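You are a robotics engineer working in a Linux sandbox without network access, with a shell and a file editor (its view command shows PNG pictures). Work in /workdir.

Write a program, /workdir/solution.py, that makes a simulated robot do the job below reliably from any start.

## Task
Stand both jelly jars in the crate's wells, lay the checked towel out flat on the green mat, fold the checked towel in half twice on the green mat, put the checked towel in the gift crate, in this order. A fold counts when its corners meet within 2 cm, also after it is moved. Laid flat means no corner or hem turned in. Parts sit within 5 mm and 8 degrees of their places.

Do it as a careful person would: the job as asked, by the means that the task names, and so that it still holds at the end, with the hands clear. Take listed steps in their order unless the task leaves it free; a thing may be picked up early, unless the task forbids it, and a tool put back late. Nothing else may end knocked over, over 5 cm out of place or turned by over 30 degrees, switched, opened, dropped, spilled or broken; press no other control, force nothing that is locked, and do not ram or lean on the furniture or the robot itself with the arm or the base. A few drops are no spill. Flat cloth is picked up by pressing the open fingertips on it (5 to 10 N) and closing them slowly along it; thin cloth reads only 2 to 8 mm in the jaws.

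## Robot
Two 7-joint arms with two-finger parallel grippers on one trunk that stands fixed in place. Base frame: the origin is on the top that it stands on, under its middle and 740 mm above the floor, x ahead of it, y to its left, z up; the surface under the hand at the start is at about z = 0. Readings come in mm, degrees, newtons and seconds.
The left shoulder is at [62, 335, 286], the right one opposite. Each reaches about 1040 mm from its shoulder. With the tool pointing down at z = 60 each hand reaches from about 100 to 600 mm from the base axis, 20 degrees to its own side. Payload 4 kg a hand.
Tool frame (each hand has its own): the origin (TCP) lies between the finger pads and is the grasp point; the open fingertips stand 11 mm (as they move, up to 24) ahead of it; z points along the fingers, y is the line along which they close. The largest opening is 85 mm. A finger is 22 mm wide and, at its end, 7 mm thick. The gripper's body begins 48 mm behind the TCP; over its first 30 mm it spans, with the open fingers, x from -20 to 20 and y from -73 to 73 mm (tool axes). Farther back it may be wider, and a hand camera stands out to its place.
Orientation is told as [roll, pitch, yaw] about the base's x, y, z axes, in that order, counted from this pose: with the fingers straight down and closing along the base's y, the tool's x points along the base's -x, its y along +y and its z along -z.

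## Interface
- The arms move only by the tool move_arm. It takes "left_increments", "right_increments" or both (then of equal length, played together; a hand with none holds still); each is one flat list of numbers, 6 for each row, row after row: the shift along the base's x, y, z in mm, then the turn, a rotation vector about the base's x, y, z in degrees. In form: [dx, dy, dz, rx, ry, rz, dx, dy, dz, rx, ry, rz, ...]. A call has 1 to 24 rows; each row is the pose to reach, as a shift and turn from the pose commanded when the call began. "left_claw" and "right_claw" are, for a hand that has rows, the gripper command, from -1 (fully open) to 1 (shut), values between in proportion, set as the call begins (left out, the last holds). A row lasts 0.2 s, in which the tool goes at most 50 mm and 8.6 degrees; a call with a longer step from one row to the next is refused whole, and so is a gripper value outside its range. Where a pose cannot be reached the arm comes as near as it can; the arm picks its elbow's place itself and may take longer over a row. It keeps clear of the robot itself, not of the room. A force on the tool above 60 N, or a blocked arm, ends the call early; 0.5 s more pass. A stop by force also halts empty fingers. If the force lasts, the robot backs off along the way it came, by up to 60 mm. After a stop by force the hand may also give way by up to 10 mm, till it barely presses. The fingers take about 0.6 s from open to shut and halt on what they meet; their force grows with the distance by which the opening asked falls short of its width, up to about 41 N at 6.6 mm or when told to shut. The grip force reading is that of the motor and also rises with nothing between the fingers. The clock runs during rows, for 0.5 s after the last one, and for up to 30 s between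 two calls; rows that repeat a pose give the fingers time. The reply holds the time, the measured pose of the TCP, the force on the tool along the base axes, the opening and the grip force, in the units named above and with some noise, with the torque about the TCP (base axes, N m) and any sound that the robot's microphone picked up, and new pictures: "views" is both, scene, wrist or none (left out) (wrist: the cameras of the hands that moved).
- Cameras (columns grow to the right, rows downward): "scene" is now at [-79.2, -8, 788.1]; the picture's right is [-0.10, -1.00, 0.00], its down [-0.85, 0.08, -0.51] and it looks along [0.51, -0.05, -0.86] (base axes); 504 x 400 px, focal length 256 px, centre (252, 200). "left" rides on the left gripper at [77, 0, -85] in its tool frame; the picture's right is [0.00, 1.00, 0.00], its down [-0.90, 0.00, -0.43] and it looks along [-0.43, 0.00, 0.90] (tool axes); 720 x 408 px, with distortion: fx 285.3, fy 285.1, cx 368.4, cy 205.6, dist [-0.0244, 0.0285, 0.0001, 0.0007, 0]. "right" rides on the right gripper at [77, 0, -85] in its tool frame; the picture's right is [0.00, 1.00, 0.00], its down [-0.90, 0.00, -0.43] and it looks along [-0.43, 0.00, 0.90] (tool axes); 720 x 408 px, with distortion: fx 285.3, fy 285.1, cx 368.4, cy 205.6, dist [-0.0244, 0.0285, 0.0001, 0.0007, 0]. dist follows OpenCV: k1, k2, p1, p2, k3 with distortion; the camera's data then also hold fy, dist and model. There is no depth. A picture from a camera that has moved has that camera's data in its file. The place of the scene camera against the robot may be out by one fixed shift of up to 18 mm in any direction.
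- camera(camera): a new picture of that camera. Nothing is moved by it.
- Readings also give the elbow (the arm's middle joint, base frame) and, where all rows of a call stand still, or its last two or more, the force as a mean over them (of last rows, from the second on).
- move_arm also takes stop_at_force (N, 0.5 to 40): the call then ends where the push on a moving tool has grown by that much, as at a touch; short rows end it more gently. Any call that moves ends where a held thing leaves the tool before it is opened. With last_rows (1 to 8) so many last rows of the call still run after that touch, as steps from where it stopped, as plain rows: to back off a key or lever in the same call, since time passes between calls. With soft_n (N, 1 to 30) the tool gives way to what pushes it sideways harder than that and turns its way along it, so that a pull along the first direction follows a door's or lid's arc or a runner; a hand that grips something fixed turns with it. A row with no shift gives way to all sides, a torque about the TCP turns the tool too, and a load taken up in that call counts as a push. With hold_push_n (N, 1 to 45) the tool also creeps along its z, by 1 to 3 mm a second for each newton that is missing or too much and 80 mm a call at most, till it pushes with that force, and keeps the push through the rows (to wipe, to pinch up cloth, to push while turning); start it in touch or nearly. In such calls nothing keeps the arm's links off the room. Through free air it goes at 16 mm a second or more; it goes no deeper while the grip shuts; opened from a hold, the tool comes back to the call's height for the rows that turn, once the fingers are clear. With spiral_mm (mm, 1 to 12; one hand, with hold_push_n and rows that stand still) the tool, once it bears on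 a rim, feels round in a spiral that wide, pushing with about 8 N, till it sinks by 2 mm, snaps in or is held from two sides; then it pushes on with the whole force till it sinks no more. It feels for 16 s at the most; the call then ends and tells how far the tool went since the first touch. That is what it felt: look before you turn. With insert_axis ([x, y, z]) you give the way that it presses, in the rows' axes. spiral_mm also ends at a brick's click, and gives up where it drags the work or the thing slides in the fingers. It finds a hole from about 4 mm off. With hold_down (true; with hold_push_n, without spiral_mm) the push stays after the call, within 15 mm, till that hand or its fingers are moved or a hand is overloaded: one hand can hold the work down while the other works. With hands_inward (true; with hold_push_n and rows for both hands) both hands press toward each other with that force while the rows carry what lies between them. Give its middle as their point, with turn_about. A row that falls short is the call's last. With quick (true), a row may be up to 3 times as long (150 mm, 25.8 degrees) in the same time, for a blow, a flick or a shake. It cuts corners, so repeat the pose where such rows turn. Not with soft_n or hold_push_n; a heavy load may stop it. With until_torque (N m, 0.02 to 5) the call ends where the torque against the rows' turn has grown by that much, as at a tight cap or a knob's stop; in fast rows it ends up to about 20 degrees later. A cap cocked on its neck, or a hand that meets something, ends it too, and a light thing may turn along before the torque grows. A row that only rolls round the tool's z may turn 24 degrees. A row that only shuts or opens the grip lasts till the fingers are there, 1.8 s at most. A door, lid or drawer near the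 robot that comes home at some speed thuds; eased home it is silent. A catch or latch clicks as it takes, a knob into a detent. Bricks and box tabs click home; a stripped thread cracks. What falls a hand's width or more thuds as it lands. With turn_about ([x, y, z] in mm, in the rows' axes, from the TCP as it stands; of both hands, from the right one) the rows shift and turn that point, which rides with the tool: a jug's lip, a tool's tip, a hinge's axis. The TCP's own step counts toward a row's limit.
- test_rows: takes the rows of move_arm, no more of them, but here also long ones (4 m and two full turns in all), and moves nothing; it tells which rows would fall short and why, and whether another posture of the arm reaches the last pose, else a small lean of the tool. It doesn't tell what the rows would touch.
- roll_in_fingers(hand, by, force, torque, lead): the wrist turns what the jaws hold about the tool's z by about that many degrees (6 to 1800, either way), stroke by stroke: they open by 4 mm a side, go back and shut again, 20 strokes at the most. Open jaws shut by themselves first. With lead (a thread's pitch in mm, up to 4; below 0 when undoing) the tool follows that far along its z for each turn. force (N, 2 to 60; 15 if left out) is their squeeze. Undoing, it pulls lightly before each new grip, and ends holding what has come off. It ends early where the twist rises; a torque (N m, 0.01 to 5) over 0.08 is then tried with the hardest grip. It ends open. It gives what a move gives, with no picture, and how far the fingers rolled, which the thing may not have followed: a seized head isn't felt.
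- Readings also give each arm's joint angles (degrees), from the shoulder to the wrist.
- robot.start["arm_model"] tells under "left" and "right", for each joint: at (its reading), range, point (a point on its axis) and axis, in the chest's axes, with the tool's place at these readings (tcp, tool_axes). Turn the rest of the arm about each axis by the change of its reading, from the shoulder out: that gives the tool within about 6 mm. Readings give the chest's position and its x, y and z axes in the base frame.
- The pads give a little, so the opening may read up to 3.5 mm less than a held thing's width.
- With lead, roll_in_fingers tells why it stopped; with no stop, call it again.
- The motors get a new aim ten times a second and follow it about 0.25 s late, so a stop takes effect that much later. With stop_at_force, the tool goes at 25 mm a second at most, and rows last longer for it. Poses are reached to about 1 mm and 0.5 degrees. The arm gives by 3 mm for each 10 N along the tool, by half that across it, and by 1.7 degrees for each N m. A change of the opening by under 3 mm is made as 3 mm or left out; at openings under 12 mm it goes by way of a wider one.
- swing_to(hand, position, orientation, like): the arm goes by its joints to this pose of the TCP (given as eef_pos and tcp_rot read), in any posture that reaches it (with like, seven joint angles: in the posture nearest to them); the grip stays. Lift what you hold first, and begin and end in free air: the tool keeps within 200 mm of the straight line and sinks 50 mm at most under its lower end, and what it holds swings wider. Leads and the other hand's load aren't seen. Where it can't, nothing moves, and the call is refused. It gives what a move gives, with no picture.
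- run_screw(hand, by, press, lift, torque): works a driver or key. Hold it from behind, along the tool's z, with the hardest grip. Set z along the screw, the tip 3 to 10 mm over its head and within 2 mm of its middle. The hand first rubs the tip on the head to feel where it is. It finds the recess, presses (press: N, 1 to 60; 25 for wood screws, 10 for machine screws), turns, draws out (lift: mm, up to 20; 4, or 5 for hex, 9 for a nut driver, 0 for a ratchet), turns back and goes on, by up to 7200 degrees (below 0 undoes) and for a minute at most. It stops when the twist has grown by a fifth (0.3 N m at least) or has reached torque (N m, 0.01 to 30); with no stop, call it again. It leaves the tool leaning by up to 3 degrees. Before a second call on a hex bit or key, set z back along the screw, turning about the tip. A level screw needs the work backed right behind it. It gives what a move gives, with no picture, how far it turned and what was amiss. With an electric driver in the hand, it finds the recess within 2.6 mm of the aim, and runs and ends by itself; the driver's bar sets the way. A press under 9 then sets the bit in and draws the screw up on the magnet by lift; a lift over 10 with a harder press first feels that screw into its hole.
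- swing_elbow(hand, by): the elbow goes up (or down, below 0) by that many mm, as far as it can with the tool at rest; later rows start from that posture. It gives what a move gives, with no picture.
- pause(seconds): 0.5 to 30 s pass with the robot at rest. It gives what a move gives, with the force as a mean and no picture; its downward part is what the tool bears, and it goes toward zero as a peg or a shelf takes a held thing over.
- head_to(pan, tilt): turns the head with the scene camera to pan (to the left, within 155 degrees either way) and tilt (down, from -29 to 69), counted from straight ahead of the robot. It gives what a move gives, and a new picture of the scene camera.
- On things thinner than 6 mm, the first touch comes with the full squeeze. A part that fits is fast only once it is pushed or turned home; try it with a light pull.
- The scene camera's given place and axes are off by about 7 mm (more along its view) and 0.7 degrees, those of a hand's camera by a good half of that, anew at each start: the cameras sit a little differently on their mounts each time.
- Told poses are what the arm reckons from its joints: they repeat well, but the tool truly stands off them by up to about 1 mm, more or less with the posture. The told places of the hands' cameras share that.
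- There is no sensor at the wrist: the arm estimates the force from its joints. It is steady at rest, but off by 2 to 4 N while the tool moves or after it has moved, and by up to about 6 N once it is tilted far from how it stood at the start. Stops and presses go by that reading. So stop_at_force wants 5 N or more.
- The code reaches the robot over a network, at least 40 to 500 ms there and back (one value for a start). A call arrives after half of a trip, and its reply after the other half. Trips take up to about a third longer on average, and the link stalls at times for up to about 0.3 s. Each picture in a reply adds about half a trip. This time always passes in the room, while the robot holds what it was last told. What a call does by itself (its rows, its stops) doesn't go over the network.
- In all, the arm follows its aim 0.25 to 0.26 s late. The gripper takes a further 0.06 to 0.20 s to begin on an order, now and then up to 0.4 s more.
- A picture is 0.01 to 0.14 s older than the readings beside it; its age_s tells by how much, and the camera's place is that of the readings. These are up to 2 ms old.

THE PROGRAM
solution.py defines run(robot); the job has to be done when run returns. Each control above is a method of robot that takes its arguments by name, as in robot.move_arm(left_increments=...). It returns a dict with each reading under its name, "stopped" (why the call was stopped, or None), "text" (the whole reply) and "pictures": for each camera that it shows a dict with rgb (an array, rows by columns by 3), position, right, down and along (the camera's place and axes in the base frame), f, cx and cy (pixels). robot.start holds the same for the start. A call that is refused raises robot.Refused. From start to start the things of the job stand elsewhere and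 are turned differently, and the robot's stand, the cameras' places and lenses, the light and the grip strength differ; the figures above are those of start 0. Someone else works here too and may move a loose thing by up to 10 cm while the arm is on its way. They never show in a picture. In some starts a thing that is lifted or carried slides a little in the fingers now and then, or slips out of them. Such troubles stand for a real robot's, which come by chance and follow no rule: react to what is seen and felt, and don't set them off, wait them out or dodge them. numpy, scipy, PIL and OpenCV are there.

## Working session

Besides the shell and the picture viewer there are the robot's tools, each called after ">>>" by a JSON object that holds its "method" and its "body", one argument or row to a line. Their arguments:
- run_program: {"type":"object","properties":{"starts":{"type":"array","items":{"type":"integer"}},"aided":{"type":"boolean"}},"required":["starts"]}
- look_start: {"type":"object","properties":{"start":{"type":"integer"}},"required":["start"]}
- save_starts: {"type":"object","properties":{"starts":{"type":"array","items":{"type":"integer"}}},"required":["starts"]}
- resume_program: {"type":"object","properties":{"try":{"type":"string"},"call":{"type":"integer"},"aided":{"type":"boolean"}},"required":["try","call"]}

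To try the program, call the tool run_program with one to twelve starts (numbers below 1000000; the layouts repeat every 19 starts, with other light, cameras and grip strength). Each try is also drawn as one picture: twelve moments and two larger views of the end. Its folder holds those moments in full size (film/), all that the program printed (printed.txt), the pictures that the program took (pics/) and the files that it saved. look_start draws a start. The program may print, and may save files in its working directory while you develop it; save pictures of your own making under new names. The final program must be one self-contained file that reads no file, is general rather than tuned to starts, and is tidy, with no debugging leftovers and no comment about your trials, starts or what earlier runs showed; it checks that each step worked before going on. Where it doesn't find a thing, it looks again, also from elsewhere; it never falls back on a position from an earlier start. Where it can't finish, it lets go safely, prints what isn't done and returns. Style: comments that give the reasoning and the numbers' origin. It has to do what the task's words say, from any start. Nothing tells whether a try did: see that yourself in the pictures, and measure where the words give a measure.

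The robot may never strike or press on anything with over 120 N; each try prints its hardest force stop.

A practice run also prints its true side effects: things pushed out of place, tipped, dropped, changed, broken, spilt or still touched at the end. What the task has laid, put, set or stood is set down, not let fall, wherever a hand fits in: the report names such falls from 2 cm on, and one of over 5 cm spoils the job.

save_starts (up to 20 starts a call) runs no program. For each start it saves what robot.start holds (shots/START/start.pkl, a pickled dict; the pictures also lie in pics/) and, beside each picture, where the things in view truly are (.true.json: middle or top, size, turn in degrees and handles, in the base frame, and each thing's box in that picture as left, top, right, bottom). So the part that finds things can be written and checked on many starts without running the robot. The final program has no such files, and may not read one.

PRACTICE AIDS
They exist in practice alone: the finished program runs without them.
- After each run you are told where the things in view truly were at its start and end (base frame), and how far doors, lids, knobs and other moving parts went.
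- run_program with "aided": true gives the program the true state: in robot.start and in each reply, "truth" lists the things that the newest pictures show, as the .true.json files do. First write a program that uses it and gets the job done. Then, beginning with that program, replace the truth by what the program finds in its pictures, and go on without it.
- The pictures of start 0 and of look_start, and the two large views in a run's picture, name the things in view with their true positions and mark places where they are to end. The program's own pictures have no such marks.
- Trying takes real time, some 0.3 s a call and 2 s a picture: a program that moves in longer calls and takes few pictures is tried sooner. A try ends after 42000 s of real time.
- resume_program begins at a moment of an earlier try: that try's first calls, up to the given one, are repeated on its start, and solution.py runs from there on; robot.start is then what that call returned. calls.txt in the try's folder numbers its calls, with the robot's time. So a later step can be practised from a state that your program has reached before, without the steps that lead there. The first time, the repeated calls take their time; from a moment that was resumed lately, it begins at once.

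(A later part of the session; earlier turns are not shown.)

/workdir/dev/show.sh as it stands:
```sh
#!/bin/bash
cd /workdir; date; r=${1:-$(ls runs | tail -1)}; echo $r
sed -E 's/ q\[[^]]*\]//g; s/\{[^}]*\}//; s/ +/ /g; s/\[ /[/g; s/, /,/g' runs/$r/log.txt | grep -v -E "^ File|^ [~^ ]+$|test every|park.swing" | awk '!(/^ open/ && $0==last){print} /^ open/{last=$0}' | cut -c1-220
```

```bash
cd /workdir; cat src/20_towel.py src/40_bench.py
```

```text
# ---------------------------------------------------------------- the towel

class Towel:
    """The towel's outline in one view, and which stretches of it are hems."""

    STEP = 2.0  # spacing of the outline's points

    def __init__(self, view, centre, z, keep_out=()):
        plan = self.plan = Plan(view, np.subtract(centre, (400, 420)), np.add(centre, (400, 420)),
                                z, 1.25)
        self.dye = blur(log_ratio(plan.rgb, 0, 2), 0.8)
        self.mask = self.segment(keep_out)
        self.area = self.mask.sum() * plan.step ** 2
        if self.area > 0:
            self.trace()

    def segment(self, keep_out):
        """The dark checks show as dots of dye that nothing else on the table has.
        All three shades are equally bright in the red channel, so the region is
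        grown from the dots up to the strongest edge in that channel."""
        plan, px = self.plan, 1 / self.plan.step
        free = plan.seen.copy()
        for pose, size in keep_out:
            free &= ~plan.inside(pose, size)
        yellow = blur(log_ratio(plan.rgb, 1, 2), 2 * px)
        dots = cv2.morphologyEx(yellow, cv2.MORPH_TOPHAT, disc(15 * px)) > 0.25
        dots &= free & (log_ratio(plan.rgb, 0, 1) > 0.2) & (plan.rgb[..., 0] > 60)
        dots = cv2.morphologyEx(dots.astype(np.uint8), cv2.MORPH_OPEN, disc(2 * px))
        groups, count = ndimage.label(ndimage.distance_transform_edt(1 - dots) < 24 * px)
        if dots.sum() < 600 * px * px:
            return np.zeros_like(free)
        sizes = [ndimage.label(dots * (groups == k + 1))[1] for k in range(count)]
        dots = dots * (groups == np.argmax(sizes) + 1)
        away = ndimage.distance_transform_edt(1 - dots) * plan.step
        red = blur(plan.rgb[..., 0], 1)
        bright = red / (blur(red * dots, 20 * px) / (blur(dots, 20 * px) + 1e-6) + 1)
        # Overexposed orange turns yellow-green, but the mat is far darker.
        green = (blur(share(plan.rgb, MAT.mix), 1) > MAT.contrast) & (bright < 0.75)
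        grey = (away > 35) & (away < 80) & free & ~green
        cast = np.percentile(self.dye[grey], 30) if grey.sum() > 500 else 0.0
        warm = (self.dye > cast + 0.3) & (bright > 0.7) & (away < 28) & ~green & free
        cool = (self.dye < cast + 0.08) & (bright < 0.9)
        seeds = np.zeros(free.shape, np.int32)
        seeds[cv2.erode((green | cool | (bright < 0.4)).astype(np.uint8), disc(1)) > 0] = 1
        seeds[away > 34] = 1
        seeds[cv2.erode(warm.astype(np.uint8), disc(2)) > 0] = 2
        # What is out of sight seeds neither side, and its black border lets nothing through.
        relief = np.repeat((red * free).astype(np.uint8)[..., None], 3, -1)
        grown = (cv2.watershed(relief, seeds * free) == 2) & free
        grown = cv2.morphologyEx(grown.astype(np.uint8), cv2.MORPH_CLOSE, disc(3))
        parts, count = ndimage.label(cv2.morphologyEx(grown, cv2.MORPH_OPEN, disc(2)))
        if count == 0:
            return np.zeros_like(free)
        return ndimage.binary_fill_holes(parts == np.bincount(parts.ravel())[1:].argmax() + 1)

    def trace(self):
        plan = self.plan
        contour = max(cv2.findContours(self.mask.astype(np.uint8), cv2.RETR_EXTERNAL,
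                                       cv2.CHAIN_APPROX_NONE)[0], key=len)
        if cv2.contourArea(contour, True) < 0:
            contour = contour[::-1]
        line = ndimage.gaussian_filter1d(plan.low + contour[:, 0] * plan.step, 1.5, 0, mode="wrap")
        along = np.r_[0, np.cumsum(dist(line, np.roll(line, -1, 0)))]
        even = np.arange(0, along[-1], self.STEP)
        line = np.stack([np.interp(even, along[:-1], c, period=along[-1]) for c in line.T], -1)
        self.tangent = unit(np.roll(line, -6, 0) - np.roll(line, 6, 0))
        inward = left_of(self.tangent)
        # The mask ends one pixel short of the edge.
        self.line = line - plan.step * inward
        self.cut = plan.read(plan.seen, self.line - 5 * inward) < 0.5

        # Beside a hem the stripes run parallel to the outline, and a dyed stripe
        # begins right at the hem or half a period in. Folds cut the checks anywhere.
        depth = np.arange(3, 3 + PERIOD, 1.5)
        strip = np.minimum(plan.read(self.dye, self.line[:, None] + depth[:, None] * inward[:, None]), 1.6)
        strip -= strip.mean(1, keepdims=True)
        span = int(PERIOD / self.STEP)
        wave = ndimage.uniform_filter1d(strip @ np.exp(-2j * np.pi * depth / PERIOD), span, mode="wrap")
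        power = ndimage.uniform_filter1d((strip ** 2).sum(1), span, mode="wrap")
        wave *= np.exp(2j * np.pi * HEM_PHASE / PERIOD) / np.sqrt(power * len(depth) / 2 + 1e-6)
        self.wave = wave
        self.hem = np.where(self.cut, 0, wave.real - 0.5 * np.sign(wave.real) * np.minimum(
            np.abs(wave.imag), 2 * np.abs(wave.real)))

    def stretch(self, index, start, end):
        """Indices of the outline from `start` to `end` mm past a point (before it if negative)."""
        steps = np.arange(abs(start), abs(end), self.STEP) / self.STEP
        return (index + np.sign(end) * steps).astype(int) % len(self.line)

    def tips(self):
        """The places where the outline turns outward sharply."""
        line = self.line
        back, on = unit(np.roll(line, 12, 0) - line), unit(np.roll(line, -12, 0) - line)
        turn = np.degrees(np.arctan2((left_of(-back) * on).sum(1), (-back * on).sum(1)))
        peaks = (turn > 35) & (turn == ndimage.maximum_filter1d(turn, 35, mode="wrap"))
        found = [self.tip_at(i) for i in np.flatnonzero(peaks) if not self.cut[i]]
        found.sort(key=lambda tip: -tip.quality)
        return [tip for i, tip in enumerate(found)
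                if all(dist(tip.point, better.point) > 30 for better in found[:i])]

    def tip_at(self, index):
        """A tip is a corner of the towel where two hems meet at a right angle. The
        hems are also tried further out, past a curled or turned-in end."""
        point = self.line[index]
        near = self.plan.xy[self.mask]
        tip = Tip(point, unit(near[dist(near, point) < 55].mean(0) - point))
        for start, end, worth in ((10, 64, 1.0), (35, 95, 0.8), (60, 120, 0.6)):
            sides = [self.stretch(index, sign * start, sign * end) for sign in (1, -1)]
            lines = [fit_line(self.line[side]) for side in sides]
            hems = np.array([direction for _, direction in lines])
            hemlike = min(abs(self.hem[side[7:]].mean()) for side in sides)
            if hemlike < 0.55 or left_of(hems[0]) @ hems[1] < np.cos(np.radians(20)):
                continue
            corner = crossing(*lines)
            gap = dist(self.line, corner).min()
            quality = worth * np.clip((40 - gap) / 34, 0, 1)
            if quality > tip.quality:
                tip = Tip(corner, unit(hems.sum(0)), hems, quality, gap)
        return tip

    def hem_ends(self):
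        """Points 16 mm short of where a hem leaves the outline; gaps of 20 mm are bridged."""
        found = []
        for sign in (1, -1):
            hem = ndimage.maximum_filter1d(sign * self.hem > 0.55, 11, mode="wrap")
            hem = ndimage.minimum_filter1d(hem, 11 + 16, mode="wrap")
            found += [Tip(self.line[i], left_of(self.tangent[i]))
                      for i in np.flatnonzero(hem != np.roll(hem, 1))]
        return found

    def hem_between(self, a, b):
        """How much of the straight way from a to b has a hem beside it."""
        along = unit(b - a)
        local = (self.line - a) @ np.array([along, left_of(along)]).T
        beside = (local[:, 0] > 0) & (local[:, 0] < dist(a, b)) & (np.abs(local[:, 1]) < 35)
        beside &= np.abs(self.tangent @ along) > 0.9
        return abs(self.hem[beside & (np.abs(self.hem) > 0.55)].sum()) * self.STEP

    def quad(self):
        """The corners of the four straight sides that fit the outline best, in the
        order near right, far right, far left, near left."""
        corners = cv2.boxPoints(cv2.minAreaRect(self.line.astype(np.float32))).astype(float)
        middle = corners.mean(0)
        corners = np.array(sorted(corners, key=lambda c: bearing(c - middle)))
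        for band in (25, 8):
            lines = []
            for a, b in zip(corners, np.roll(corners, -1, 0)):
                along = unit(b - a)
                local = (self.line - a) @ np.array([along, left_of(along)]).T
                side = (np.abs(local[:, 1]) < band) & (self.tangent @ along > 0.8)
                lines.append(fit_line(self.line[side]) if side.sum() > 10 else (a, along))
            corners = np.array([crossing(lines[i - 1], lines[i]) for i in range(4)])
        return corners

    def halfway(self, a, b, inset):
        """The point `inset` inside the side from corner a to corner b that halves the cloth.
        The checks are centred on the towel, so it is on the nearest edge of a stripe,
        even where a ruffled end makes the outline's middle a few mm out."""
        along = unit(b - a)
        point = (a + b) / 2 + 25 * left_of(along)
        run, band = np.arange(-PERIOD, PERIOD, 1.0), np.arange(-9, 9, 2.0)
        strip = self.plan.read(self.dye, point + run[:, None, None] * along + band[:, None] * left_of(along))
        strip = np.minimum(strip, 1.6).mean(1)
        dyed = np.angle((strip - strip.mean()) @ np.exp(2j * np.pi * run / PERIOD)) * PERIOD / (2 * np.pi)
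        return self.inside_edge(point + (dyed % (PERIOD / 2) - PERIOD / 4) * along, left_of(along), inset)

    def inside_edge(self, point, inward, inset):
        """The point, moved along `inward` to lie `inset` inside the outline a finger's width around."""
        local = local_to(np.r_[point, bearing(inward)], self.line)
        edge = (np.abs(local[:, 1]) < 14) & (np.abs(local[:, 0]) < 60)
        if not edge.any():
            raise Setback("the towel's edge is not straight")
        return point + (np.percentile(local[edge, 0], 25) + inset) * inward

    def depth(self, xy):
        """How far inside the outline a point lies."""
        return cv2.pointPolygonTest(self.line.astype(np.float32), tuple(map(float, xy)), True)


class Tip:
    """A point of the outline; `quality` runs from 0 for a mere fold to 1 for a
    corner of the towel that lies flat, and `gap` is how much of a corner is missing."""

    def __init__(self, point, inward, hems=(), quality=0.0, gap=0.0):
        self.point, self.inward, self.hems, self.quality, self.gap = point, inward, hems, quality, gap

    def hem_towards(self, other):
        """The hem that runs from this corner to another point, if one does."""
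        along = unit(other.point - self.point)
        return next((hem for hem in self.hems if hem @ along > np.cos(np.radians(20))), None)


def fit_line(points):
    """A point on the line through the points and its direction, from first to last."""
    fit = cv2.fitLine(points.astype(np.float32), cv2.DIST_L1, 0, 0.01, 0.01).ravel().astype(float)
    return fit[2:], fit[:2] * (1 if fit[:2] @ (points[-1] - points[0]) >= 0 else -1)


def crossing(first, second):
    (a, u), (b, v) = first, second
    return a + u * ((b - a) @ left_of(v)) / (u @ left_of(v) + 1e-9)


def ranked_pairs(towel):
    """Pairs of places to hold the towel up by, the most promising first.

    Held by two corners of a hem it hangs flat. Held by one corner and a point
    on one of its hems, that corner's other hem hangs straight and offers two
    corners next time. Held by any two far points, it trails a corner. A hem
    that is not in sight all the way may have a flap on it, which stays draped over it."""
    pairs = []
    for a, b in itertools.combinations(towel.tips() + towel.hem_ends(), 2):
        span = dist(a.point, b.point)
        if span < 190:
            continue
        ends = [p.quality * (p.hem_towards(q) is not None) for p, q in ((a, b), (b, a))]
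        if span > TOWEL_LONG + 25:
            ends = [0, 0]
        long = span > TOWEL_SHORT + 35
        uncovered = min(towel.hem_between(a.point, b.point) / (0.85 * span - 25), 1) ** 2
        worth = max(ends) * (800 if long else 400) + min(ends) * (400 if span > TOWEL_SHORT - 35 else 100)
        score = span * (0.8 + 0.6 * uncovered) + worth * (0.3 + 0.7 * uncovered)
        pairs.append((score, a, b))
    return sorted(pairs, key=lambda pair: -pair[0])

# ---------------------------------------------------------------- looking around

class Bench:
    """What is known of the table: the poses of mat and crate and the cameras' errors."""

    def __init__(self, arms):
        self.arms = arms
        self.mounts = {hand: np.zeros(6) for hand in HANDS}
        self.boxes = {}

    @property
    def mat(self):
        return self.boxes[MAT]

    @property
    def crate(self):
        return self.boxes[CRATE]

    def view(self, camera):
        return View(self.arms.reading["pictures"][camera], camera, self.mounts.get(camera, np.zeros(6)))

    def look(self, poses):
        self.arms.move(self.arms.over(poses), dict.fromkeys(poses, OPEN), rest=1, views="wrist")
        return {hand: self.view(hand) for hand in poses}

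    def parked(self, hand):
        """A pose high over the hand's own side, out of the other one's way and sight."""
        y = self.mat[1] + 130 if MAT in self.boxes else 0
        return hand_pose((420, y + 290 * SIDE[hand]), 260, 90 * SIDE[hand])

    def park(self):
        for hand in HANDS:
            self.arms.swing(hand, self.parked(hand))

    def search(self, hand):
        """Views of a hand's half of the table from ever new places."""
        other, = set(HANDS) - {hand}
        for x, y in ((330, 280), (540, 280), (540, 40), (330, 40), (330, 480), (520, 480)):
            eye = camera_pose((x, y * SIDE[hand]), 430, 90 * SIDE[hand], 10)
            yield self.look({hand: eye, other: self.parked(other)})[hand]

    def find(self, kind, views, hand):
        """Take a box's pose from the first view in which its outline fits, looking on if need be."""
        for view in itertools.chain(views, self.search(hand)):
            if kind in self.boxes and self.refit(kind, self.boxes[kind], view):
                return
            if self.refit(kind, find_box(view, kind), view):
                return
        raise Setback("the mat or the crate is nowhere to be seen")

    def refit(self, kind, guess, view):
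        # Outline points are 8 mm apart, so this asks for 10 cm of edge in each direction.
        fresh = {kind: guess}
        if guess is None or fit_boxes([view], fresh)[kind] < 12:
            return False
        self.boxes.update(fresh)
        return True

    def survey(self):
        """Find mat and crate, then see each from the opposite side to correct the cameras."""
        views = self.look({hand: camera_pose((390, 270 * SIDE[hand]), 470, 0, 22) for hand in HANDS})
        self.find(MAT, [views["right"], views["left"]], "right")
        self.find(CRATE, [views["left"], views["right"]], "left")
        again = self.look({"left": camera_pose(self.crate[:2] + (150, 10), 380, 180, 8),
                           "right": camera_pose(self.mat[:2] + (170, -60), 380, -180, 8)})
        fitting = fit_boxes([*views.values(), *again.values()], self.boxes, self.mounts)
        note("survey", list(fitting.values()), self.mat, self.crate, self.mounts)

    def clear_of_crate(self, pose):
        """Whether fingertips, gripper body and camera stay off the crate and its jars."""
        tcp, axes = tool_frame(pose)
        hull = [(0, y, FINGER) for y in (-30, 30)] + [(0, y, -48) for y in (-73, 73)]
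        hull += [(CAMERA[0] + 15, y, CAMERA[2] + 15) for y in (-45, 0, 45)]
        points = tcp + np.array(hull) @ axes.T
        local = local_to(self.crate, points[:, :2])
        on_crate = (np.abs(local) < CRATE.size / 2 + 18).all(1) & (points[:, 2] < CRATE.height + 12)
        on_jar = (dist(local[:, None], WELLS).min(1) < JAR_RADIUS + 25) & (points[:, 2] < JAR_HEIGHT + 20)
        return not (on_crate | on_jar).any()

    def framing(self, hand, points):
        """The lowest camera pose that shows the points between the picture's top and the fingers."""
        options = []
        for turn, pitch in itertools.product((0, 90, 180), (26, 20, 12, 4, -4)):
            yaw = turn * SIDE[hand]
            local = local_to(np.array([0, 0, yaw]), points)
            low, high = local.min(0), local.max(0)
            top, bottom = np.tan(np.radians(np.array([-34, 6.5]) + CAMERA_TILT - pitch))
            height = max((high - low)[0] / (bottom - top), (high - low)[1] / 2.1, 340)
            place = placed(np.array([0, 0, yaw]), (low[0] - top * height, (low + high)[1] / 2))
            pose = camera_pose(place, height, yaw, pitch)
            cost = height + 0.4 * abs(yaw - self.arms.pose(hand)[3]) + 1.5 * (26 - pitch)
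            cramped = wrist_offset(hand, pose)[0] < 80 or not in_reach(hand, pose)
            options.append((cost + 1000 * cramped, len(options), pose))
        for _, _, pose in sorted(options):
            if self.arms.can_follow(self.arms.over({hand: pose, "left": self.parked("left")})):
                return pose
        raise Setback("no camera can be brought over the towel")

    def towel_in(self, view, centre, z):
        return Towel(view, centre, z, [(self.crate, CRATE.size + 24)])

    def look_at_towel(self, expected, z=3.0):
        """The towel, whole, where the points `expected` say or wherever else it lies."""
        elsewhere = self.search("right")
        for _ in range(8):
            if expected is None:
                view, centre = next(elsewhere, None), self.mat[:2] + (150, 0)
                if view is None:
                    break
            else:
                view = self.look({"right": self.framing("right", expected),
                                  "left": self.parked("left")})["right"]
                centre = np.mean(expected, 0)
            towel = self.towel_in(view, centre, z)
            if towel.area < 0.05 * TOWEL_LONG * TOWEL_SHORT:
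                expected = None
            elif towel.cut.any() or expected is None:
                beyond = towel.line - left_of(towel.tangent) * np.where(towel.cut, 70, 25)[:, None]
                expected = beyond
            else:
                self.park()
                return towel
        raise Setback("the towel is nowhere to be seen whole")
```

```bash
cd /workdir; cat src/50_jars.py src/60_cloth.py
```

```text
# ---------------------------------------------------------------- the jars

class Jars:
    """Stands the jars in the wells with the left hand."""

    def __init__(self, bench):
        self.bench, self.arms = bench, bench.arms

    def lids_in(self, view, z=JAR_HEIGHT):
        return find_lids(view, *WORK_AREA, z)

    def take_stock(self):
        """The numbers of the wells that have no jar in them, and the loose jars' places."""
        bench = self.bench
        eye = camera_pose(placed(bench.crate, (150, 60)), 420, 180, 12)
        views = bench.look({"left": eye, "right": bench.parked("right")})
        bench.find(CRATE, [views["left"]], "left")
        wells = placed(bench.crate, WELLS)
        seated = self.lids_in(views["left"], JAR_HEIGHT + CRATE_FLOOR)
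        # A jar has 3 mm of play in its well; one that stands on the rim seems far further off.
        empty = [i for i, well in enumerate(wells) if all(dist(well, lid) > 7 for lid in seated)]
        filled = np.delete(wells, empty, 0)
        loose = []
        for view in itertools.chain([views["left"]], bench.search("left") if empty else []):
            loose += [lid for lid in self.lids_in(view)
                      if all(dist(lid, known) > 30 for known in [*filled, *loose])]
            if len(loose) >= len(empty):
                break
        return empty, loose

    def stand_both(self):
        for _ in range(7):
            empty, loose = self.take_stock()
            if not empty:
                return
            if not loose:
                break
            wells = placed(self.bench.crate, WELLS)
            jar = min(loose, key=lambda place: dist(place, wells[empty[0]]))
            others = [p for p in loose if p is not jar] + list(np.delete(wells, empty, 0))
            try:
                self.pick(jar, others)
                self.seat(empty[0], others)
            except Setback as setback:
                print("Trying a jar again:", setback)
            self.let_go()
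        raise Setback("a jar is not in its well")

    def grasp_pose(self, jar, others):
        """The hand faces the shoulder unless that brings a finger close to another jar."""
        facing = 180 + bearing(jar - (62, 335))
        options = []
        for yaw in (facing + np.array([0, -30, 30, -60, 60, -90, 90])).clip(40, 250):
            pose = level_pose("left", jar, JAR_GRASP, yaw)
            fingers = jar + np.outer([-55, 55], left_of(heading(yaw)))
            room = min([dist(fingers, other).min() for other in others] + [JAR_RADIUS + 35])
            if pose is not None:
                # It is the pads, not the leaning fingers' tips, that go round the jar's axis.
                pose[:2] += jar - tool_frame(pose)[0][:2]
                options.append((np.hypot(*pose[4:]) / 4 - room, len(options), pose))
        if not options:
            raise Setback("a jar is out of reach")
        return min(options)[2]

    def pick(self, jar, others):
        arms = self.arms
        height = 160
        for _ in range(8):
            pose = self.grasp_pose(jar, others)
            way = [shifted(pose, z=height)]
            arms.move(arms.over({"left": way[0]}) if height > 100 else {"left": way},
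                      {"left": OPEN}, rest=1, views="wrist")
            lids = [lid for lid in self.lids_in(self.bench.view("left")) if dist(lid, jar) < 125
                    and all(dist(lid, other) > 25 for other in others)]
            if not lids:
                if height > 160:
                    break
                height = 260
                continue
            lid = min(lids, key=lambda place: dist(place, jar))
            moved, jar = dist(lid, jar), lid
            if height < 100 and moved < 8:
                pose = self.grasp_pose(jar, others)
                if not arms.move({"left": [shifted(pose, z=height - 4), pose]}, stop_at_force=12):
                    raise Setback("the fingers met something on the way down")
                arms.move({"left": []}, {"left": 0}, rest=3)
                return self.check_grip()
            # The open tips stand 12 mm short of the shut ones, so 16 mm over the lid.
            height = JAR_HEIGHT + 4 if moved < 25 else 160
        raise Setback("the jar is not where it was seen")

    def check_grip(self):
        if abs(self.arms.width("left") - 2 * JAR_RADIUS) > 6:
            raise Setback("the jar is not between the fingers")

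    def seat(self, number, others):
        arms, bench = self.arms, self.bench
        start = arms.pose("left")
        well = placed(bench.crate, WELLS[number])
        way = np.linspace(start[:2], well, 40)
        crowded = any(dist(way, other).min() < 100 for other in others)
        clearance = (JAR_HEIGHT + CRATE_FLOOR if crowded else CRATE.height) + 14

        def above(place, z):
            # The lean is kept, in the hand's own frame, so that the jar stays upright.
            turn = 180 + bench.crate[2] - start[3]
            pivot = np.array([0, 0, turn])
            grip = placed(pivot, start[:2] - tool_frame(start)[0][:2])
            return hand_pose(place + grip, start[2] + z, start[3] + turn, placed(pivot, start[4:]))

        arms.move({"left": [shifted(start, z=start[2] + clearance)]}, step=30)
        self.check_grip()
        arms.move({"left": [above(well, clearance)]}, step=35)
        # The jaws centre the jar across the well, but along the fingers it may sit askew.
        for nudge in (0, -3.5, 3.5):
            self.check_grip()
            aim = well + nudge * heading(bench.crate[2])
            arms.move({"left": [above(aim, CRATE.height + 12)]}, rest=1)
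            arms.move({"left": [above(aim, CRATE_FLOOR - 8)]}, step=8, stop_at_force=8)
            if arms.pose("left")[2] - start[2] < (CRATE.height + CRATE_FLOOR) / 2:
                return
            arms.move({"left": [above(aim, CRATE.height + 12)]})
        arms.move({"left": [above(well, clearance), shifted(start, z=start[2] + clearance)]})
        raise Setback("the jar does not go into its well")

    def let_go(self):
        """Stand a jar that is still held on whatever is below it, open, and rise."""
        arms = self.arms
        if abs(arms.width("left") - 2 * JAR_RADIUS) < 6 and arms.pose("left")[2] > JAR_GRASP + CRATE_FLOOR + 3:
            arms.try_move({"left": [shifted(arms.pose("left"), z=JAR_GRASP - 4)]}, step=8, stop_at_force=8)
        arms.try_move({"left": []}, {"left": 78}, rest=2)
        arms.try_move({"left": [shifted(arms.pose("left"), z=TRAVEL)]})
# ---------------------------------------------------------------- handling the towel

class Grip:
    """A pinch: the fingers come down `opening` apart round `centre`, in line with
    `inward`. The outer finger does the travelling, so that the rest of the towel
    stays as it lies, and the pinch ends where the inner finger came down."""

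    def __init__(self, centre, inward, opening, slide=None):
        self.centre, self.inward, self.opening = centre, unit(inward), opening
        self.slide = opening / 2 if slide is None else slide
        self.point = centre + self.inward * self.slide

    def yaws(self, hand, turn=0):
        """The yaws that close along this grip and leave the wrist room to turn."""
        yaws = wrapped(bearing(self.inward) + np.array([-90, 90]), 130 * SIDE[hand])
        return [yaw for yaw in yaws
                if all(-12 <= angle * SIDE[hand] <= 285 for angle in (yaw, yaw + turn))]


def corner_grip(corner, along, across, kind):
    a, c, angle, opening, slide = kind
    along, across = unit(along), unit(across)
    x, y = heading(angle)
    return Grip(corner + a * along + c * across, x * along + y * across, opening, slide)


def tip_grip(tip, other):
    if tip.quality < 0.3:
        return Grip(tip.point + 34 * tip.inward, tip.inward, 48, 0)
    along, across = sorted(tip.hems, key=lambda hem: -hem @ (other.point - tip.point))
    return corner_grip(tip.point + max(tip.gap - 5, 0) * tip.inward, along, across, V["grip"])


def touching(pose, by=0.0):
    """The pose with the fingers' lower edge `by` mm over the mat."""
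    return shifted(pose, z=MAT.height + by + 11 * np.sin(np.radians(np.hypot(*pose[4:]))))


def near_hem(mat):
    """Where the near hem is to lie along the mat: far enough out for the right hand
    to work beside its own arm's foot, near enough for the far hem to be on the mat."""
    return max(-125.0, 122 - mat[0])


class Lay:
    """The plan for lifting the towel by two tips and laying it out.

    It is laid further out than its place on the mat, where both hands can get
    at any part of it, and from where it can be slid home."""

    def __init__(self, bench, towel, tips):
        self.mat = bench.mat
        left, right = tips["left"], tips["right"]
        self.grips = {"left": tip_grip(left, right), "right": tip_grip(right, left)}
        chord = self.grips["right"].point - self.grips["left"].point
        self.span = np.linalg.norm(chord)
        self.turn = wrapped(self.mat[2] - 90 - bearing(chord))
        self.inset = np.mean([abs((self.grips[h].point - tips[h].point) @ left_of(unit(chord)))
                              for h in HANDS])
        length = dist(left.point, right.point)
        corners = [p.quality > 0.3 and p.hem_towards(q) is not None for p, q in ((left, right), (right, left))]
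        self.drop = TOWEL_SHORT if length > TOWEL_SHORT + 35 else TOWEL_LONG
        side = TOWEL_LONG + TOWEL_SHORT - self.drop
        whole = all(corners) and length > TOWEL_SHORT - 35
        self.widest = min(self.span + side - length + 20 if whole else TOWEL_LONG, TOWEL_LONG)
        self.leftmost = 200 if corners[0] else 165
        # Laid with the body trailing on the side where it lay, the held hem ends
        # the same way up as it was pinched, and unfolds when the fingers open.
        middle = (left.point + right.point) / 2
        ahead = (towel.plan.xy[towel.mask].mean(0) - middle) @ left_of(chord) > 0
        hemmed = any(corners) or towel.hem_between(left.point, right.point) > 0.4 * length
        self.way = -1 if ahead and hemmed else 1
        self.finishing = whole and self.drop == TOWEL_SHORT and self.way > 0

    def options(self):
        """Pairs of pinch poses, the least awkward first."""
        options = []
        for yaws in itertools.product(*(self.grips[hand].yaws(hand, self.turn) for hand in HANDS)):
            poses = {hand: level_pose(hand, self.grips[hand].centre, 0, yaw)
                     for hand, yaw in zip(HANDS, yaws)}
            self.yaws = {hand: yaw + self.turn for hand, yaw in zip(HANDS, yaws)}
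            ends = self.ends(self.span + 20)
            every = [*poses.values(), *ends.values()]
            if any(pose is None for pose in every):
                continue
            if min(map(gap_between, (poses, self.pinched(poses), self.held(0, 0, self.span)))) > 10:
                cost = sum(np.hypot(*pose[4:]) + 0.1 * abs(abs(pose[3]) - 120) for pose in every)
                options.append((cost + 0.5 * abs(self.turn), poses))
        return options

    def pinched(self, poses):
        return {hand: shifted(pose, self.grips[hand].point - pose[:2]) for hand, pose in poses.items()}

    def held(self, x, z, span, middle=None):
        """The hands' poses with the towel held across the mat, x from its middle."""
        if middle is None:
            middle = FOLD_MIDDLE if self.drop == TOWEL_SHORT else max(self.leftmost - span / 2, FOLD_MIDDLE)
        return {hand: hand_pose(placed(self.mat, (x, middle + SIDE[hand] * span / 2)), z, self.yaws[hand])
                for hand in HANDS}

    def near(self):
        """Where along the mat the near edge is to come to lie."""
        return (300 if self.drop == TOWEL_SHORT else 255) - self.mat[0]

    def stations(self):
        """Where along the mat the hands set out and where they end. They go further
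        than the towel is long, so that its lower end is dragged straight."""
        if self.way < 0:
            return min(self.near() + self.drop + 100, 690 - self.mat[0]), self.near() + self.inset
        return 175 - self.mat[0], self.near() + self.drop - self.inset

    def hanging(self):
        return self.drop - self.inset + 35

    def lifting(self, poses):
        """Up, then over to the start, turning as one rigid pair."""
        goal = self.held(self.stations()[0], self.hanging(), self.span, FOLD_MIDDLE)
        start, end = (np.mean([pair[hand][:2] for hand in HANDS], 0) for pair in (poses, goal))
        paths = {}
        for hand, pose in poses.items():
            paths[hand] = [shifted(pose, z=60)]
            for part in (0.25, 0.5, 0.75, 1):
                pivot = np.r_[start + part * (end - start), part * self.turn]
                paths[hand].append(hand_pose(
                    placed(pivot, pose[:2] - start), 60 + np.sin(part * np.pi / 2) * (goal[hand][2] - 60),
                    pose[3] + part * self.turn, pose[4:] * (1 - part)))
        return paths

    def ends(self, span):
        return {hand: level_pose(hand, pose[:2], 0, pose[3])
                for hand, pose in self.held(self.stations()[1], 0, span).items()}

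    def laying(self, span):
        """A shallow first leg sweeps the bottom hem back as it lands, then 45 degrees
        down lay the cloth without slack."""
        start, end = self.stations()
        paths = {}
        for hand, last in self.ends(span).items():
            if last is None:
                last = leaned_into_reach(hand, self.held(end, 0, span)[hand])
            legs = ((start, self.hanging()), (start + 0.3 * (end - start), self.hanging() - 75),
                    (end - self.way * 25, 32))
            paths[hand] = [self.held(x, z, span)[hand] for x, z in legs]
            paths[hand][-1][4:] = last[4:]
            paths[hand] += [shifted(touching(last, 20), self.way * 6 * heading(self.mat[2])),
                            touching(last, 5)]
        return paths


class Cloth:
    """Spreads, folds and stows the towel."""

    def __init__(self, bench):
        self.bench, self.arms = bench, bench.arms
        self.tried = []

    def holds(self, hands):
        return all(self.arms.width(hand) > 1 for hand in hands)

    def pinch(self, grips, poses):
        """Press the open fingertips on the cloth, close them, and lift a little."""
        arms = self.arms
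        arms.move(arms.over({hand: shifted(pose, z=70) for hand, pose in poses.items()}),
                  {hand: grip.opening for hand, grip in grips.items()})
        missing = list(grips)
        for deeper in (0, 7):
            arms.move({hand: [shifted(touching(poses[hand], 5), deeper * grips[hand].inward)]
                       for hand in missing}, {hand: grips[hand].opening for hand in missing}, step=35)
            arms.move({hand: [arms.pose(hand)] * 4 + [shifted(arms.pose(hand), grips[hand].slide * grips[hand].inward)]
                       for hand in missing}, step=10, hold_push_n=PRESS)
            arms.move(dict.fromkeys(missing, []), dict.fromkeys(missing, 0), rest=3, hold_push_n=PRESS)
            for _ in missing:
                # The call ends early if the cloth slips from one of the hands.
                if arms.try_move({hand: [shifted(arms.pose(hand), z=28)] for hand in missing}, step=15):
                    break
            missing = [hand for hand in grips if not self.holds([hand])]
            if not missing:
                return
        raise Setback("the fingers shut on nothing")

    def smooth_out(self, grips, turn):
        """Undo a pinch the way it was made: press down and open along the cloth."""
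        arms = self.arms
        arms.move(dict.fromkeys(grips, []), rest=3, hold_push_n=PRESS - 2)
        arms.move({hand: [shifted(arms.pose(hand), placed(np.array([0, 0, turn]), -grip.slide * grip.inward))]
                   for hand, grip in grips.items()},
                  {hand: grip.opening + 6 for hand, grip in grips.items()}, step=10, rest=2,
                  hold_push_n=PRESS - 2)
        arms.move({hand: [shifted(arms.pose(hand), z=60)] for hand in grips}, step=30, views=DEV_VIEWS)

    def choose_lay(self, towel):
        """The most promising lay that the arms can follow, and the poses for its pinches."""
        options = []
        pairs = [(score, a, b) for score, a, b in ranked_pairs(towel) if not any(
            dist(np.sort([a.point, b.point], 0), failed).max() < 25 for failed in self.tried)]
        for score, a, b in pairs[:16]:
            for pair in ((a, b), (b, a)):
                lay = Lay(self.bench, towel, dict(zip(HANDS, pair)))
                options += [(0.6 * cost - score - 300 * lay.finishing, lay, poses, pair) for cost, poses in lay.options()
                            if all(map(self.bench.clear_of_crate, poses.values()))]
        for cost, lay, poses, (a, b) in sorted(options, key=lambda option: option[0])[:30]:
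            lay.yaws = {hand: pose[3] + lay.turn for hand, pose in poses.items()}
            ok = self.arms.can_follow(joined(self.arms.over(poses), lay.lifting(lay.pinched(poses)), lay.laying(lay.span + 20)))
            note("option", round(-cost), a.point.round(), round(a.quality, 1), b.point.round(), round(b.quality, 1), "turn", round(lay.turn), "way", str(lay.way) + "F" * int(lay.finishing),
                 "drop", lay.drop, "yaws", [round(p[3]) for p in poses.values()], ok)
            if ok:
                self.tried.append(np.sort([a.point, b.point], 0))
                return lay, poses
        return None, None

    def lay_out(self, towel):
        """Lift the towel by the best two tips, pull it taut and lay it out. Returns
        points round the place where it should now lie."""
        arms = self.arms
        lay, poses = self.choose_lay(towel)
        if lay is None:
            return self.drag_to_mat(towel)
        self.pinch(lay.grips, poses)
        now = {hand: arms.pose(hand) for hand in HANDS}
        lay.span = dist(now["left"][:2], now["right"][:2])
        arms.move(lay.lifting(now))
        apart = unit(arms.pose("left")[:2] - arms.pose("right")[:2]) * max(lay.widest - lay.span, 4) / 2
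        arms.move({hand: [shifted(arms.pose(hand), SIDE[hand] * apart)] for hand in HANDS},
                  step=5, stop_at_force=TAUT, views=DEV_SCENE)
        if not self.holds(HANDS):
            raise Setback("the towel slipped from the fingers")
        span = max(dist(arms.pose("left")[:2], arms.pose("right")[:2]) - 5, lay.span)
        note("span", lay.span, span, lay.widest)
        if span > TOWEL_SHORT + 20:
            lay.drop = min(lay.drop, TOWEL_SHORT)
        arms.move(lay.laying(span), step=35)
        self.smooth_out(lay.grips, lay.turn)
        self.tried.clear()
        sides = (-250, 260) if span > 300 else (-100 - span / 2, 260)
        return placed(lay.mat, [(lay.near() + x, y) for x in (-35, lay.drop + 20) for y in sides])

    def drag_to_mat(self, towel):
        """Where two hands cannot get at the towel, one draws it out over the mat."""
        arms, bench = self.arms, self.bench
        middle = towel.line.mean(0)
        for tip in sorted(towel.tips(), key=lambda tip: -dist(tip.point, middle) - 300 * tip.quality):
            grip = Grip(tip.point + 34 * tip.inward, tip.inward, 48, 0)
            if any(dist(tip.point, failed).max() < 25 for failed in self.tried):
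                continue
            for hand in HANDS[::-1]:
                for yaw in grip.yaws(hand):
                    pose = level_pose(hand, grip.centre, 0, yaw)
                    if pose is None or not bench.clear_of_crate(pose):
                        continue
                    if arms.can_follow(joined(arms.over({hand: pose}), self.trailing(hand, pose))):
                        self.tried.append(np.array([tip.point] * 2))
                        self.pinch({hand: grip}, {hand: pose})
                        return self.trail(hand)
        self.tried.clear()
        raise Setback("no part of the towel is in reach")

    def trailing(self, hand, pose):
        """The way of one hand that lays the towel down in a line along the middle of the mat."""
        y = self.bench.mat[1] + 60
        return {hand: [shifted(pose, z=max(pose[2], 300)), hand_pose((260, y), 420, pose[3]),
                       hand_pose((640, y), 30, pose[3])]}

    def trail(self, hand):
        arms = self.arms
        other, = set(HANDS) - {hand}
        arms.move(arms.over({other: self.bench.parked(other)}))
        arms.move(self.trailing(hand, arms.pose(hand)), step=35)
        arms.move({hand: []}, {hand: 45}, rest=2)
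        return [(x, self.bench.mat[1] + y) for x in (200, 680) for y in (-120, 240)]

    def can_slide(self, towel):
        """Whether the towel is all but flat, with a good long hem facing the robot and room to go."""
        right, _, _, left = local_to(self.bench.mat, towel.quad())
        good = [tip for tip in towel.tips() if tip.quality > 0.7]
        return (towel.area > 0.86 * TOWEL_LONG * TOWEL_SHORT and abs(dist(left, right) - TOWEL_LONG) < 20
                and abs(bearing(left - right) - 90) < 15 and abs(left[1] + right[1]) / 2 < 70
                and near_hem(self.bench.mat) + 60 < min(left[0], right[0]) and max(left[0], right[0]) < 130
                and all(any(dist(tip.point, corner) < 15 for tip in good) for corner in towel.quad()[[0, 3]]))

    def slide_home(self, towel):
        """A pinch leaves the hem that it held tucked under. Fingertips pressed on the opposite hem
        slide the towel to its place, which rolls the tuck out, and they leave no mark themselves."""
        arms, mat = self.arms, self.bench.mat
        right, _, _, left = towel.quad()
        start = np.r_[(left + right) / 2, bearing(left - right) - 90]
        goal = np.r_[placed(mat, (near_hem(mat), FOLD_MIDDLE)), mat[2]]
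        spots = {hand: (30, SIDE[hand] * (dist(left, right) / 2 - 38)) for hand in HANDS}
        ends = level_pair({hand: placed(goal, spots[hand]) for hand in HANDS}, 0,
                          {hand: 40 * SIDE[hand] for hand in HANDS})
        poses = {hand: hand_pose(placed(start, spots[hand]), 0, end[3], end[4:]) for hand, end in ends.items()}
        arms.move(arms.over({hand: shifted(pose, z=70) for hand, pose in poses.items()}), dict.fromkeys(HANDS, 20))
        arms.move({hand: [touching(pose, 5)] for hand, pose in poses.items()}, step=35)
        arms.move({hand: [arms.pose(hand)] * 4 + [shifted(end, z=arms.pose(hand)[2])] for hand, end in ends.items()},
                  step=10, hold_push_n=PRESS, views=DEV_VIEWS)
        arms.move({hand: [shifted(arms.pose(hand), z=60)] for hand in HANDS}, step=30)
        return placed(goal, [(x, y) for x in (-30, TOWEL_SHORT + 25) for y in (-250, 250)])

    def misfit(self, towel, size):
        """How far the outline is from a rectangle of this size that lies along the
        mat's sides: the worst error of a side, and the most that a corner lacks."""
        corners = towel.quad()
        sides = dist(corners, np.roll(corners, -1, 0))
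        lacking = [dist(towel.line, corner).min() for corner in corners]
        note("quad", corners.round().tolist(), "sides", sides, "lacking", np.array(lacking),
             "area", round(towel.area / size[0] / size[1], 3))
        return np.abs(sides - np.tile(size, 2)).max(), max(lacking)

    def lies_flat(self, towel):
        sides, corner = self.misfit(towel, (TOWEL_SHORT, TOWEL_LONG))
        on_mat = (np.abs(local_to(self.bench.mat, towel.quad())) < MAT.size / 2 - 3).all()
        return sides < 12 and corner < 10 and on_mat and towel.area > 0.955 * TOWEL_LONG * TOWEL_SHORT

    def spread(self, expected):
        for _ in range(V["lays"]):
            towel = self.bench.look_at_towel(expected)
            note("towel", towel)
            if self.lies_flat(towel):
                return towel
            try:
                expected = self.slide_home(towel) if self.can_slide(towel) else self.lay_out(towel)
            except Setback as setback:
                print("Trying the towel again:", setback)
                expected = self.let_go() or towel.line
        raise Setback("the towel does not lie flat")

    def let_go(self):
        """Lay down whatever cloth is held, away from the table's edges, open, and rise."""
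        arms, expected = self.arms, None
        poses = {hand: arms.pose(hand) for hand in HANDS if 1 < arms.width(hand) < 15}
        try:
            if len(poses) == 1 and min(pose[2] for pose in poses.values()) > 60:
                expected = self.trail(*poses)
            elif poses and min(pose[2] for pose in poses.values()) > 60:
                arms.move(joined(carried(poses, np.array([520, self.bench.mat[1] + FOLD_MIDDLE]), 0, 30)), step=35)
        except (Setback, arms.robot.Refused) as setback:
            print("Letting go here:", setback)
        if poses:
            arms.try_move(dict.fromkeys(poses, []), dict.fromkeys(poses, 45), rest=2)
        arms.try_move({hand: [shifted(arms.pose(hand), z=max(arms.pose(hand)[2], TRAVEL))] for hand in HANDS})
        self.bench.park()
        return expected
```

```bash
cd /workdir; dev/show.sh 041_start7; ls runs/041_start7; cat dev/hook.py; cat dev/mont.py
```

```text
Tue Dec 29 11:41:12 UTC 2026
041_start7
TOWEL 0 area 0.49 open 0.5 top 19.0 own [[447,-39,3],[451,-41,9],[451,-472,5],[444,-471,3]] d03 432 d12 431 d01 7 d23 7 dmax 433
3 fold_across.bare_bottom_hem t 220.7 r:[451.4 -255.5 51.2 -0.4 -7.8 0.4] F[0.1,0.0,3.0] w51.1
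4 fold_across.bare_bottom_hem t 221.8 r:[458.1 -257.6 5.6 -0.5 -8.4 -0.1] F[-0.2,1.0,1.0] w51.1
5 bare_bottom_hem.press t 223.6 r:[459. -257.4 3.6 -0.5 -8.4 -0.2] F[-1.8,2.1,5.6] w51.1
6 fold_across.bare_bottom_hem t 225.5 r:[443.5 -256.8 3.1 -0.5 -8.6 -0.1] F[3.4,-0.5,2.6] w51.6
 open 0.49 top 18.0 own [[447,-39,3],[451,-42,10],[451,-470,5],[444,-470,3]] d03 431 d12 428 d01 9 d23 7 dmax 431
NOTE hem [453.5 -256.2] [1.3 0.4 -6.3 -7.2 -1.9 3.2] [False False False False False False]
7 fold_across.bare_bottom_hem t 228.6 r:[442.3 -255.5 5. -0.9 25.1 -0.3] F[-0.5,1.7,9.1] w50.4
 open 0.49 top 18.0 own [[447,-40,3],[451,-44,10],[451,-469,5],[444,-469,3]] d03 429 d12 425 d01 9 d23 7 dmax 429
8 fold_across t 233.3 l:[332.4 -255.1 60.4 -0.8 -0. -0.3] F[0.0,-1.1,1.3] w51.1
9 fold_across t 234.3 l:[333.3 -255.2 8.2 -0.8 0.1 0.2] F[-0.1,-1.4,1.6] w51.1
10 fold_across.press t 236.0 l:[333.3 -255. 0.4 -0.8 0.1 0.1] F[-1.6,1.3,9.0] w52.1 r:[442.3 -255.6 4.9 -0.9 25.2 -0.3] F[-1.1,1.5,8.7] w50.4
11 fold_across t 240.0 l:[334.7 -255.7 4.1 -0.6 -0.2 0.4] F[-0.5,1.2,7.6] w3.6 r:[443.4 -254.1 7.5 -0.6 25. -0.1] F[-0.5,3.2,9.2] w2.4
 open 0.46 top 27.0 own [[436,-45,7],[439,-56,9],[445,-452,5],[436,-466,3]] d03 421 d12 396 d01 12 d23 17 dmax 421
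12 fold_across t 241.1 l:[333.5 -254.5 22.9 -0.7 -0.1 0.3] F[0.2,1.2,-0.2] w1.9 r:[441.9 -256.1 23.5 -0.8 25.1 0. ] F[-1.7,1.0,-1.4] w2.4
 open 0.47 top 42.0 own [[437,-46,6],[440,-60,9],[445,-450,5],[437,-464,3]] d03 418 d12 390 d01 15 d23 16 dmax 418
13 fold_across t 244.3 l:[324.9 -310.5 217.4 -0. -3. 7.7] F[0.6,1.1,-0.4] w1.9 r:[434. -310.5 217.4 -0.2 25.4 0.2] F[-0.9,2.4,2.2] w2.4
 open 0.12 top 236.0 own [[342,-240,3],[428,-294,19],[432,-310,21],[373,-306,3]] d03 73 d12 17 d01 103 d23 62 dmax 115
Traceback (most recent call last):
<run_path>.Setback: corners apart

calls.txt
film
film.png
log.txt
p005_press_right.json
p005_press_right.png
p005_press_scene.json
p005_press_scene.png
p006_bare_bottom_hem_right.json
p006_bare_bottom_hem_right.png
p007_bare_bottom_hem_right.json
p007_bare_bottom_hem_right.png
p007_bare_bottom_hem_scene.json
p007_bare_bottom_hem_scene.png
p010_press_left.json
p010_press_left.png
p010_press_right.json
p010_press_right.png
p010_press_scene.json
p010_press_scene.png
p011_fold_across_left.json
p011_fold_across_left.png
p011_fold_across_right.json
p011_fold_across_right.png
p011_fold_across_scene.json
p011_fold_across_scene.png
p012_fold_across_left.json
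p012_fold_across_left.png
p012_fold_across_right.json
p012_fold_across_right.png
p012_fold_across_scene.json
p012_fold_across_scene.png
p013_fold_across_left.json
p013_fold_across_left.png
p013_fold_across_right.json
p013_fold_across_right.png
p013_fold_across_scene.json
p013_fold_across_scene.png
pics
printed.txt
solution.py
t01_000.png


# ================================================================ development only
import builtins, json, time, traceback
np.set_printoptions(precision=1, suppress=True, linewidth=250)
_LOG = open("log.txt", "w")
_S = {"n": 0, "truth": {}, "sum": [], "t": 0, "k": 0}
def _log(*a): builtins.print(*a, file=_LOG, flush=True)
def print(*a):
    _log("PRINT", *a); _S["sum"].append(" ".join(map(str, a))[:110])
def _truth_line():
    t = _S["truth"].get("checked towel")
    if not t: return ""
    c = np.array(t["own_corners"], float); d = dist(c[:, None], c)
    return f"open {t['lies_open']} top {t['top_z']} own {c.astype(int).tolist()} d03 {d[0,3]:.0f} d12 {d[1,2]:.0f} d01 {d[0,1]:.0f} d23 {d[2,3]:.0f} dmax {d.max():.0f}"
def note(*a):
    if a[0] == "towel":
        t = a[1]; tr = _S["truth"].get("checked towel", {}); _S["k"] += 1
        im = draw(t, tr.get("own_corners", []))
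        cv2.putText(im, f"{_S['n']} a{t.area/436/297:.2f} {tr.get('lies_open','')}", (100, 130), 0, .6, (0, 255, 255), 2)
        cv2.imwrite(f"t{_S['k']:02d}_{_S['n']:03d}.png", im)
        _log("TOWEL", _S["n"], f"area {t.area/436/297:.2f}", _truth_line())
        c = np.array(tr.get("own_corners", np.zeros((4, 3))), float); d = dist(c[:, None], c)
        _S["sum"].append(f"{t.area/436/297:.2f}" + (f"[{d[0,3]:.0f},{d[1,2]:.0f},{d[0,1]:.0f},{d[2,3]:.0f}]" if d[0, 3] + d[1, 2] < 150 and tr and _S["k"] > 1 else ""))
    else: _log("NOTE", *a)
class _Proxy:
    def __init__(s, robot):
        s.r, s.start, s.Refused = robot, robot.start, robot.Refused; s.arms = Arms(s); s.keep(robot.start)
    def keep(s, st):
        for t in st.get("truth") or []: _S["truth"][t["name"]] = t
    def __getattr__(s, name):
        def call(**k):
            import sys
            f = sys._getframe(1); names = []
            while f and len(names) < 4:
                names.append(f.f_code.co_name); f = f.f_back
            tag = ".".join([n for n in names if n not in ("move", "can_follow", "call", "run", "_run", "follow")][:2][::-1])
            st = getattr(s.r, name)(**k); _S["n"] += 1
            if name == "test_rows":
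                _log(_S["n"], "test", st["text"][:260]); return st
            s.keep(st)
            if "time" in st: s.arms.reading = st; _S["t"] = st["time"]
            opts = {a: (round(float(b), 2) if isinstance(b, float) else b) for a, b in k.items() if "increments" not in a and a != "views"}
            _log(_S["n"], tag, "t", _S["t"], opts or "", "STOP " + st["stopped"][:60] if st.get("stopped") else "",
                 *[f"{h[0]}:{s.arms.pose(h)} F{st[h+'_contact_force']} w{st[h+'_grip_width']} q{np.array(st[h+'_joint angles'])[[0,1,2,4,6]].astype(int)}" for h in HANDS if h + "_increments" in k])
            for c, p in (st.get("pictures") or {}).items():
                cv2.imwrite(f"p{_S['n']:03d}_{tag.split('.')[-1]}_{c}.png", np.asarray(p["rgb"])[..., ::-1])
                json.dump({"cam": {a: np.array(b).tolist() for a, b in p.items() if a != "rgb"}, "truth": st.get("truth")},
                          open(f"p{_S['n']:03d}_{tag.split('.')[-1]}_{c}.json", "w"))
            if st.get("pictures") and st.get("truth") and any(w in tag for w in ("turn_over", "smooth_out", "slide", "stow", "fold", "carry", "probe", "hang", "shake", "straddle", "release", "page", "scoop")): _log("      ", _truth_line())
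            return st
        return call
STARTS={(569,264):0,(537,324):1,(558,366):2,(414,348):3,(558,291):4,(276,435):5,(602,305):6,(473,343):7,(602,107):8,(477,364):9,(503,331):10,(503,233):11,(502,411):12,(398,402):13,(352,363):14,(379,381):15,(236,285):16,(469,362):16,(262,369):17,(502,362):18}
def which(robot):
    for t in robot.start.get('truth') or []:
        if 'jar' in t['name'] and tuple(int(v) for v in t['centre'][:2]) in STARTS: return STARTS[tuple(int(v) for v in t['centre'][:2])]
_run = run
def run(robot):
    t0 = time.time()
    try:
        setup(which(robot))
        _run(_Proxy(robot))
    except Exception:
        _log(traceback.format_exc()); _S["sum"].append(traceback.format_exc()[-400:])
    builtins.print(" | ".join(_S["sum"]), f"| sim {_S['t']:.0f}s wall {time.time()-t0:.0f}s")
def resumed(mat, crate, left, right):
    def survey(self):
        self.boxes.update({MAT: np.array(mat), CRATE: np.array(crate)})
        self.mounts.update(left=np.array(left), right=np.array(right))
    Bench.survey = survey
    Jars.stand_both = lambda self: None
import sys, cv2, numpy as np
# usage: mont.py out cols scale files...
out,cols,sc=sys.argv[1],int(sys.argv[2]),float(sys.argv[3])
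ims=[]
for f in sys.argv[4:]:
    im=cv2.imread(f); im=cv2.resize(im,None,fx=sc,fy=sc,interpolation=cv2.INTER_AREA if sc<1 else cv2.INTER_CUBIC)
    cv2.putText(im,f.split('/')[-1][:-4],(4,14),0,0.5,(0,255,255),1); ims.append(im)
H=max(i.shape[0] for i in ims); W=max(i.shape[1] for i in ims)
ims=[cv2.copyMakeBorder(i,0,H-i.shape[0],0,W-i.shape[1],0) for i in ims]
while len(ims)%cols: ims.append(np.zeros_like(ims[0]))
cv2.imwrite(out,np.vstack([np.hstack(ims[j:j+cols]) for j in range(0,len(ims),cols)]))
```

```bash
cd /workdir; r=runs/041_start7; python3 dev/mont.py view/m.png 2 1.1 $r/p005_press_right.png $r/p006_bare_bottom_hem_right.png $r/p007_bare_bottom_hem_right.png $r/p010_press_right.png $r/p011_fold_across_right.png $r/p012_fold_across_right.png
```

```text
(no output)
```

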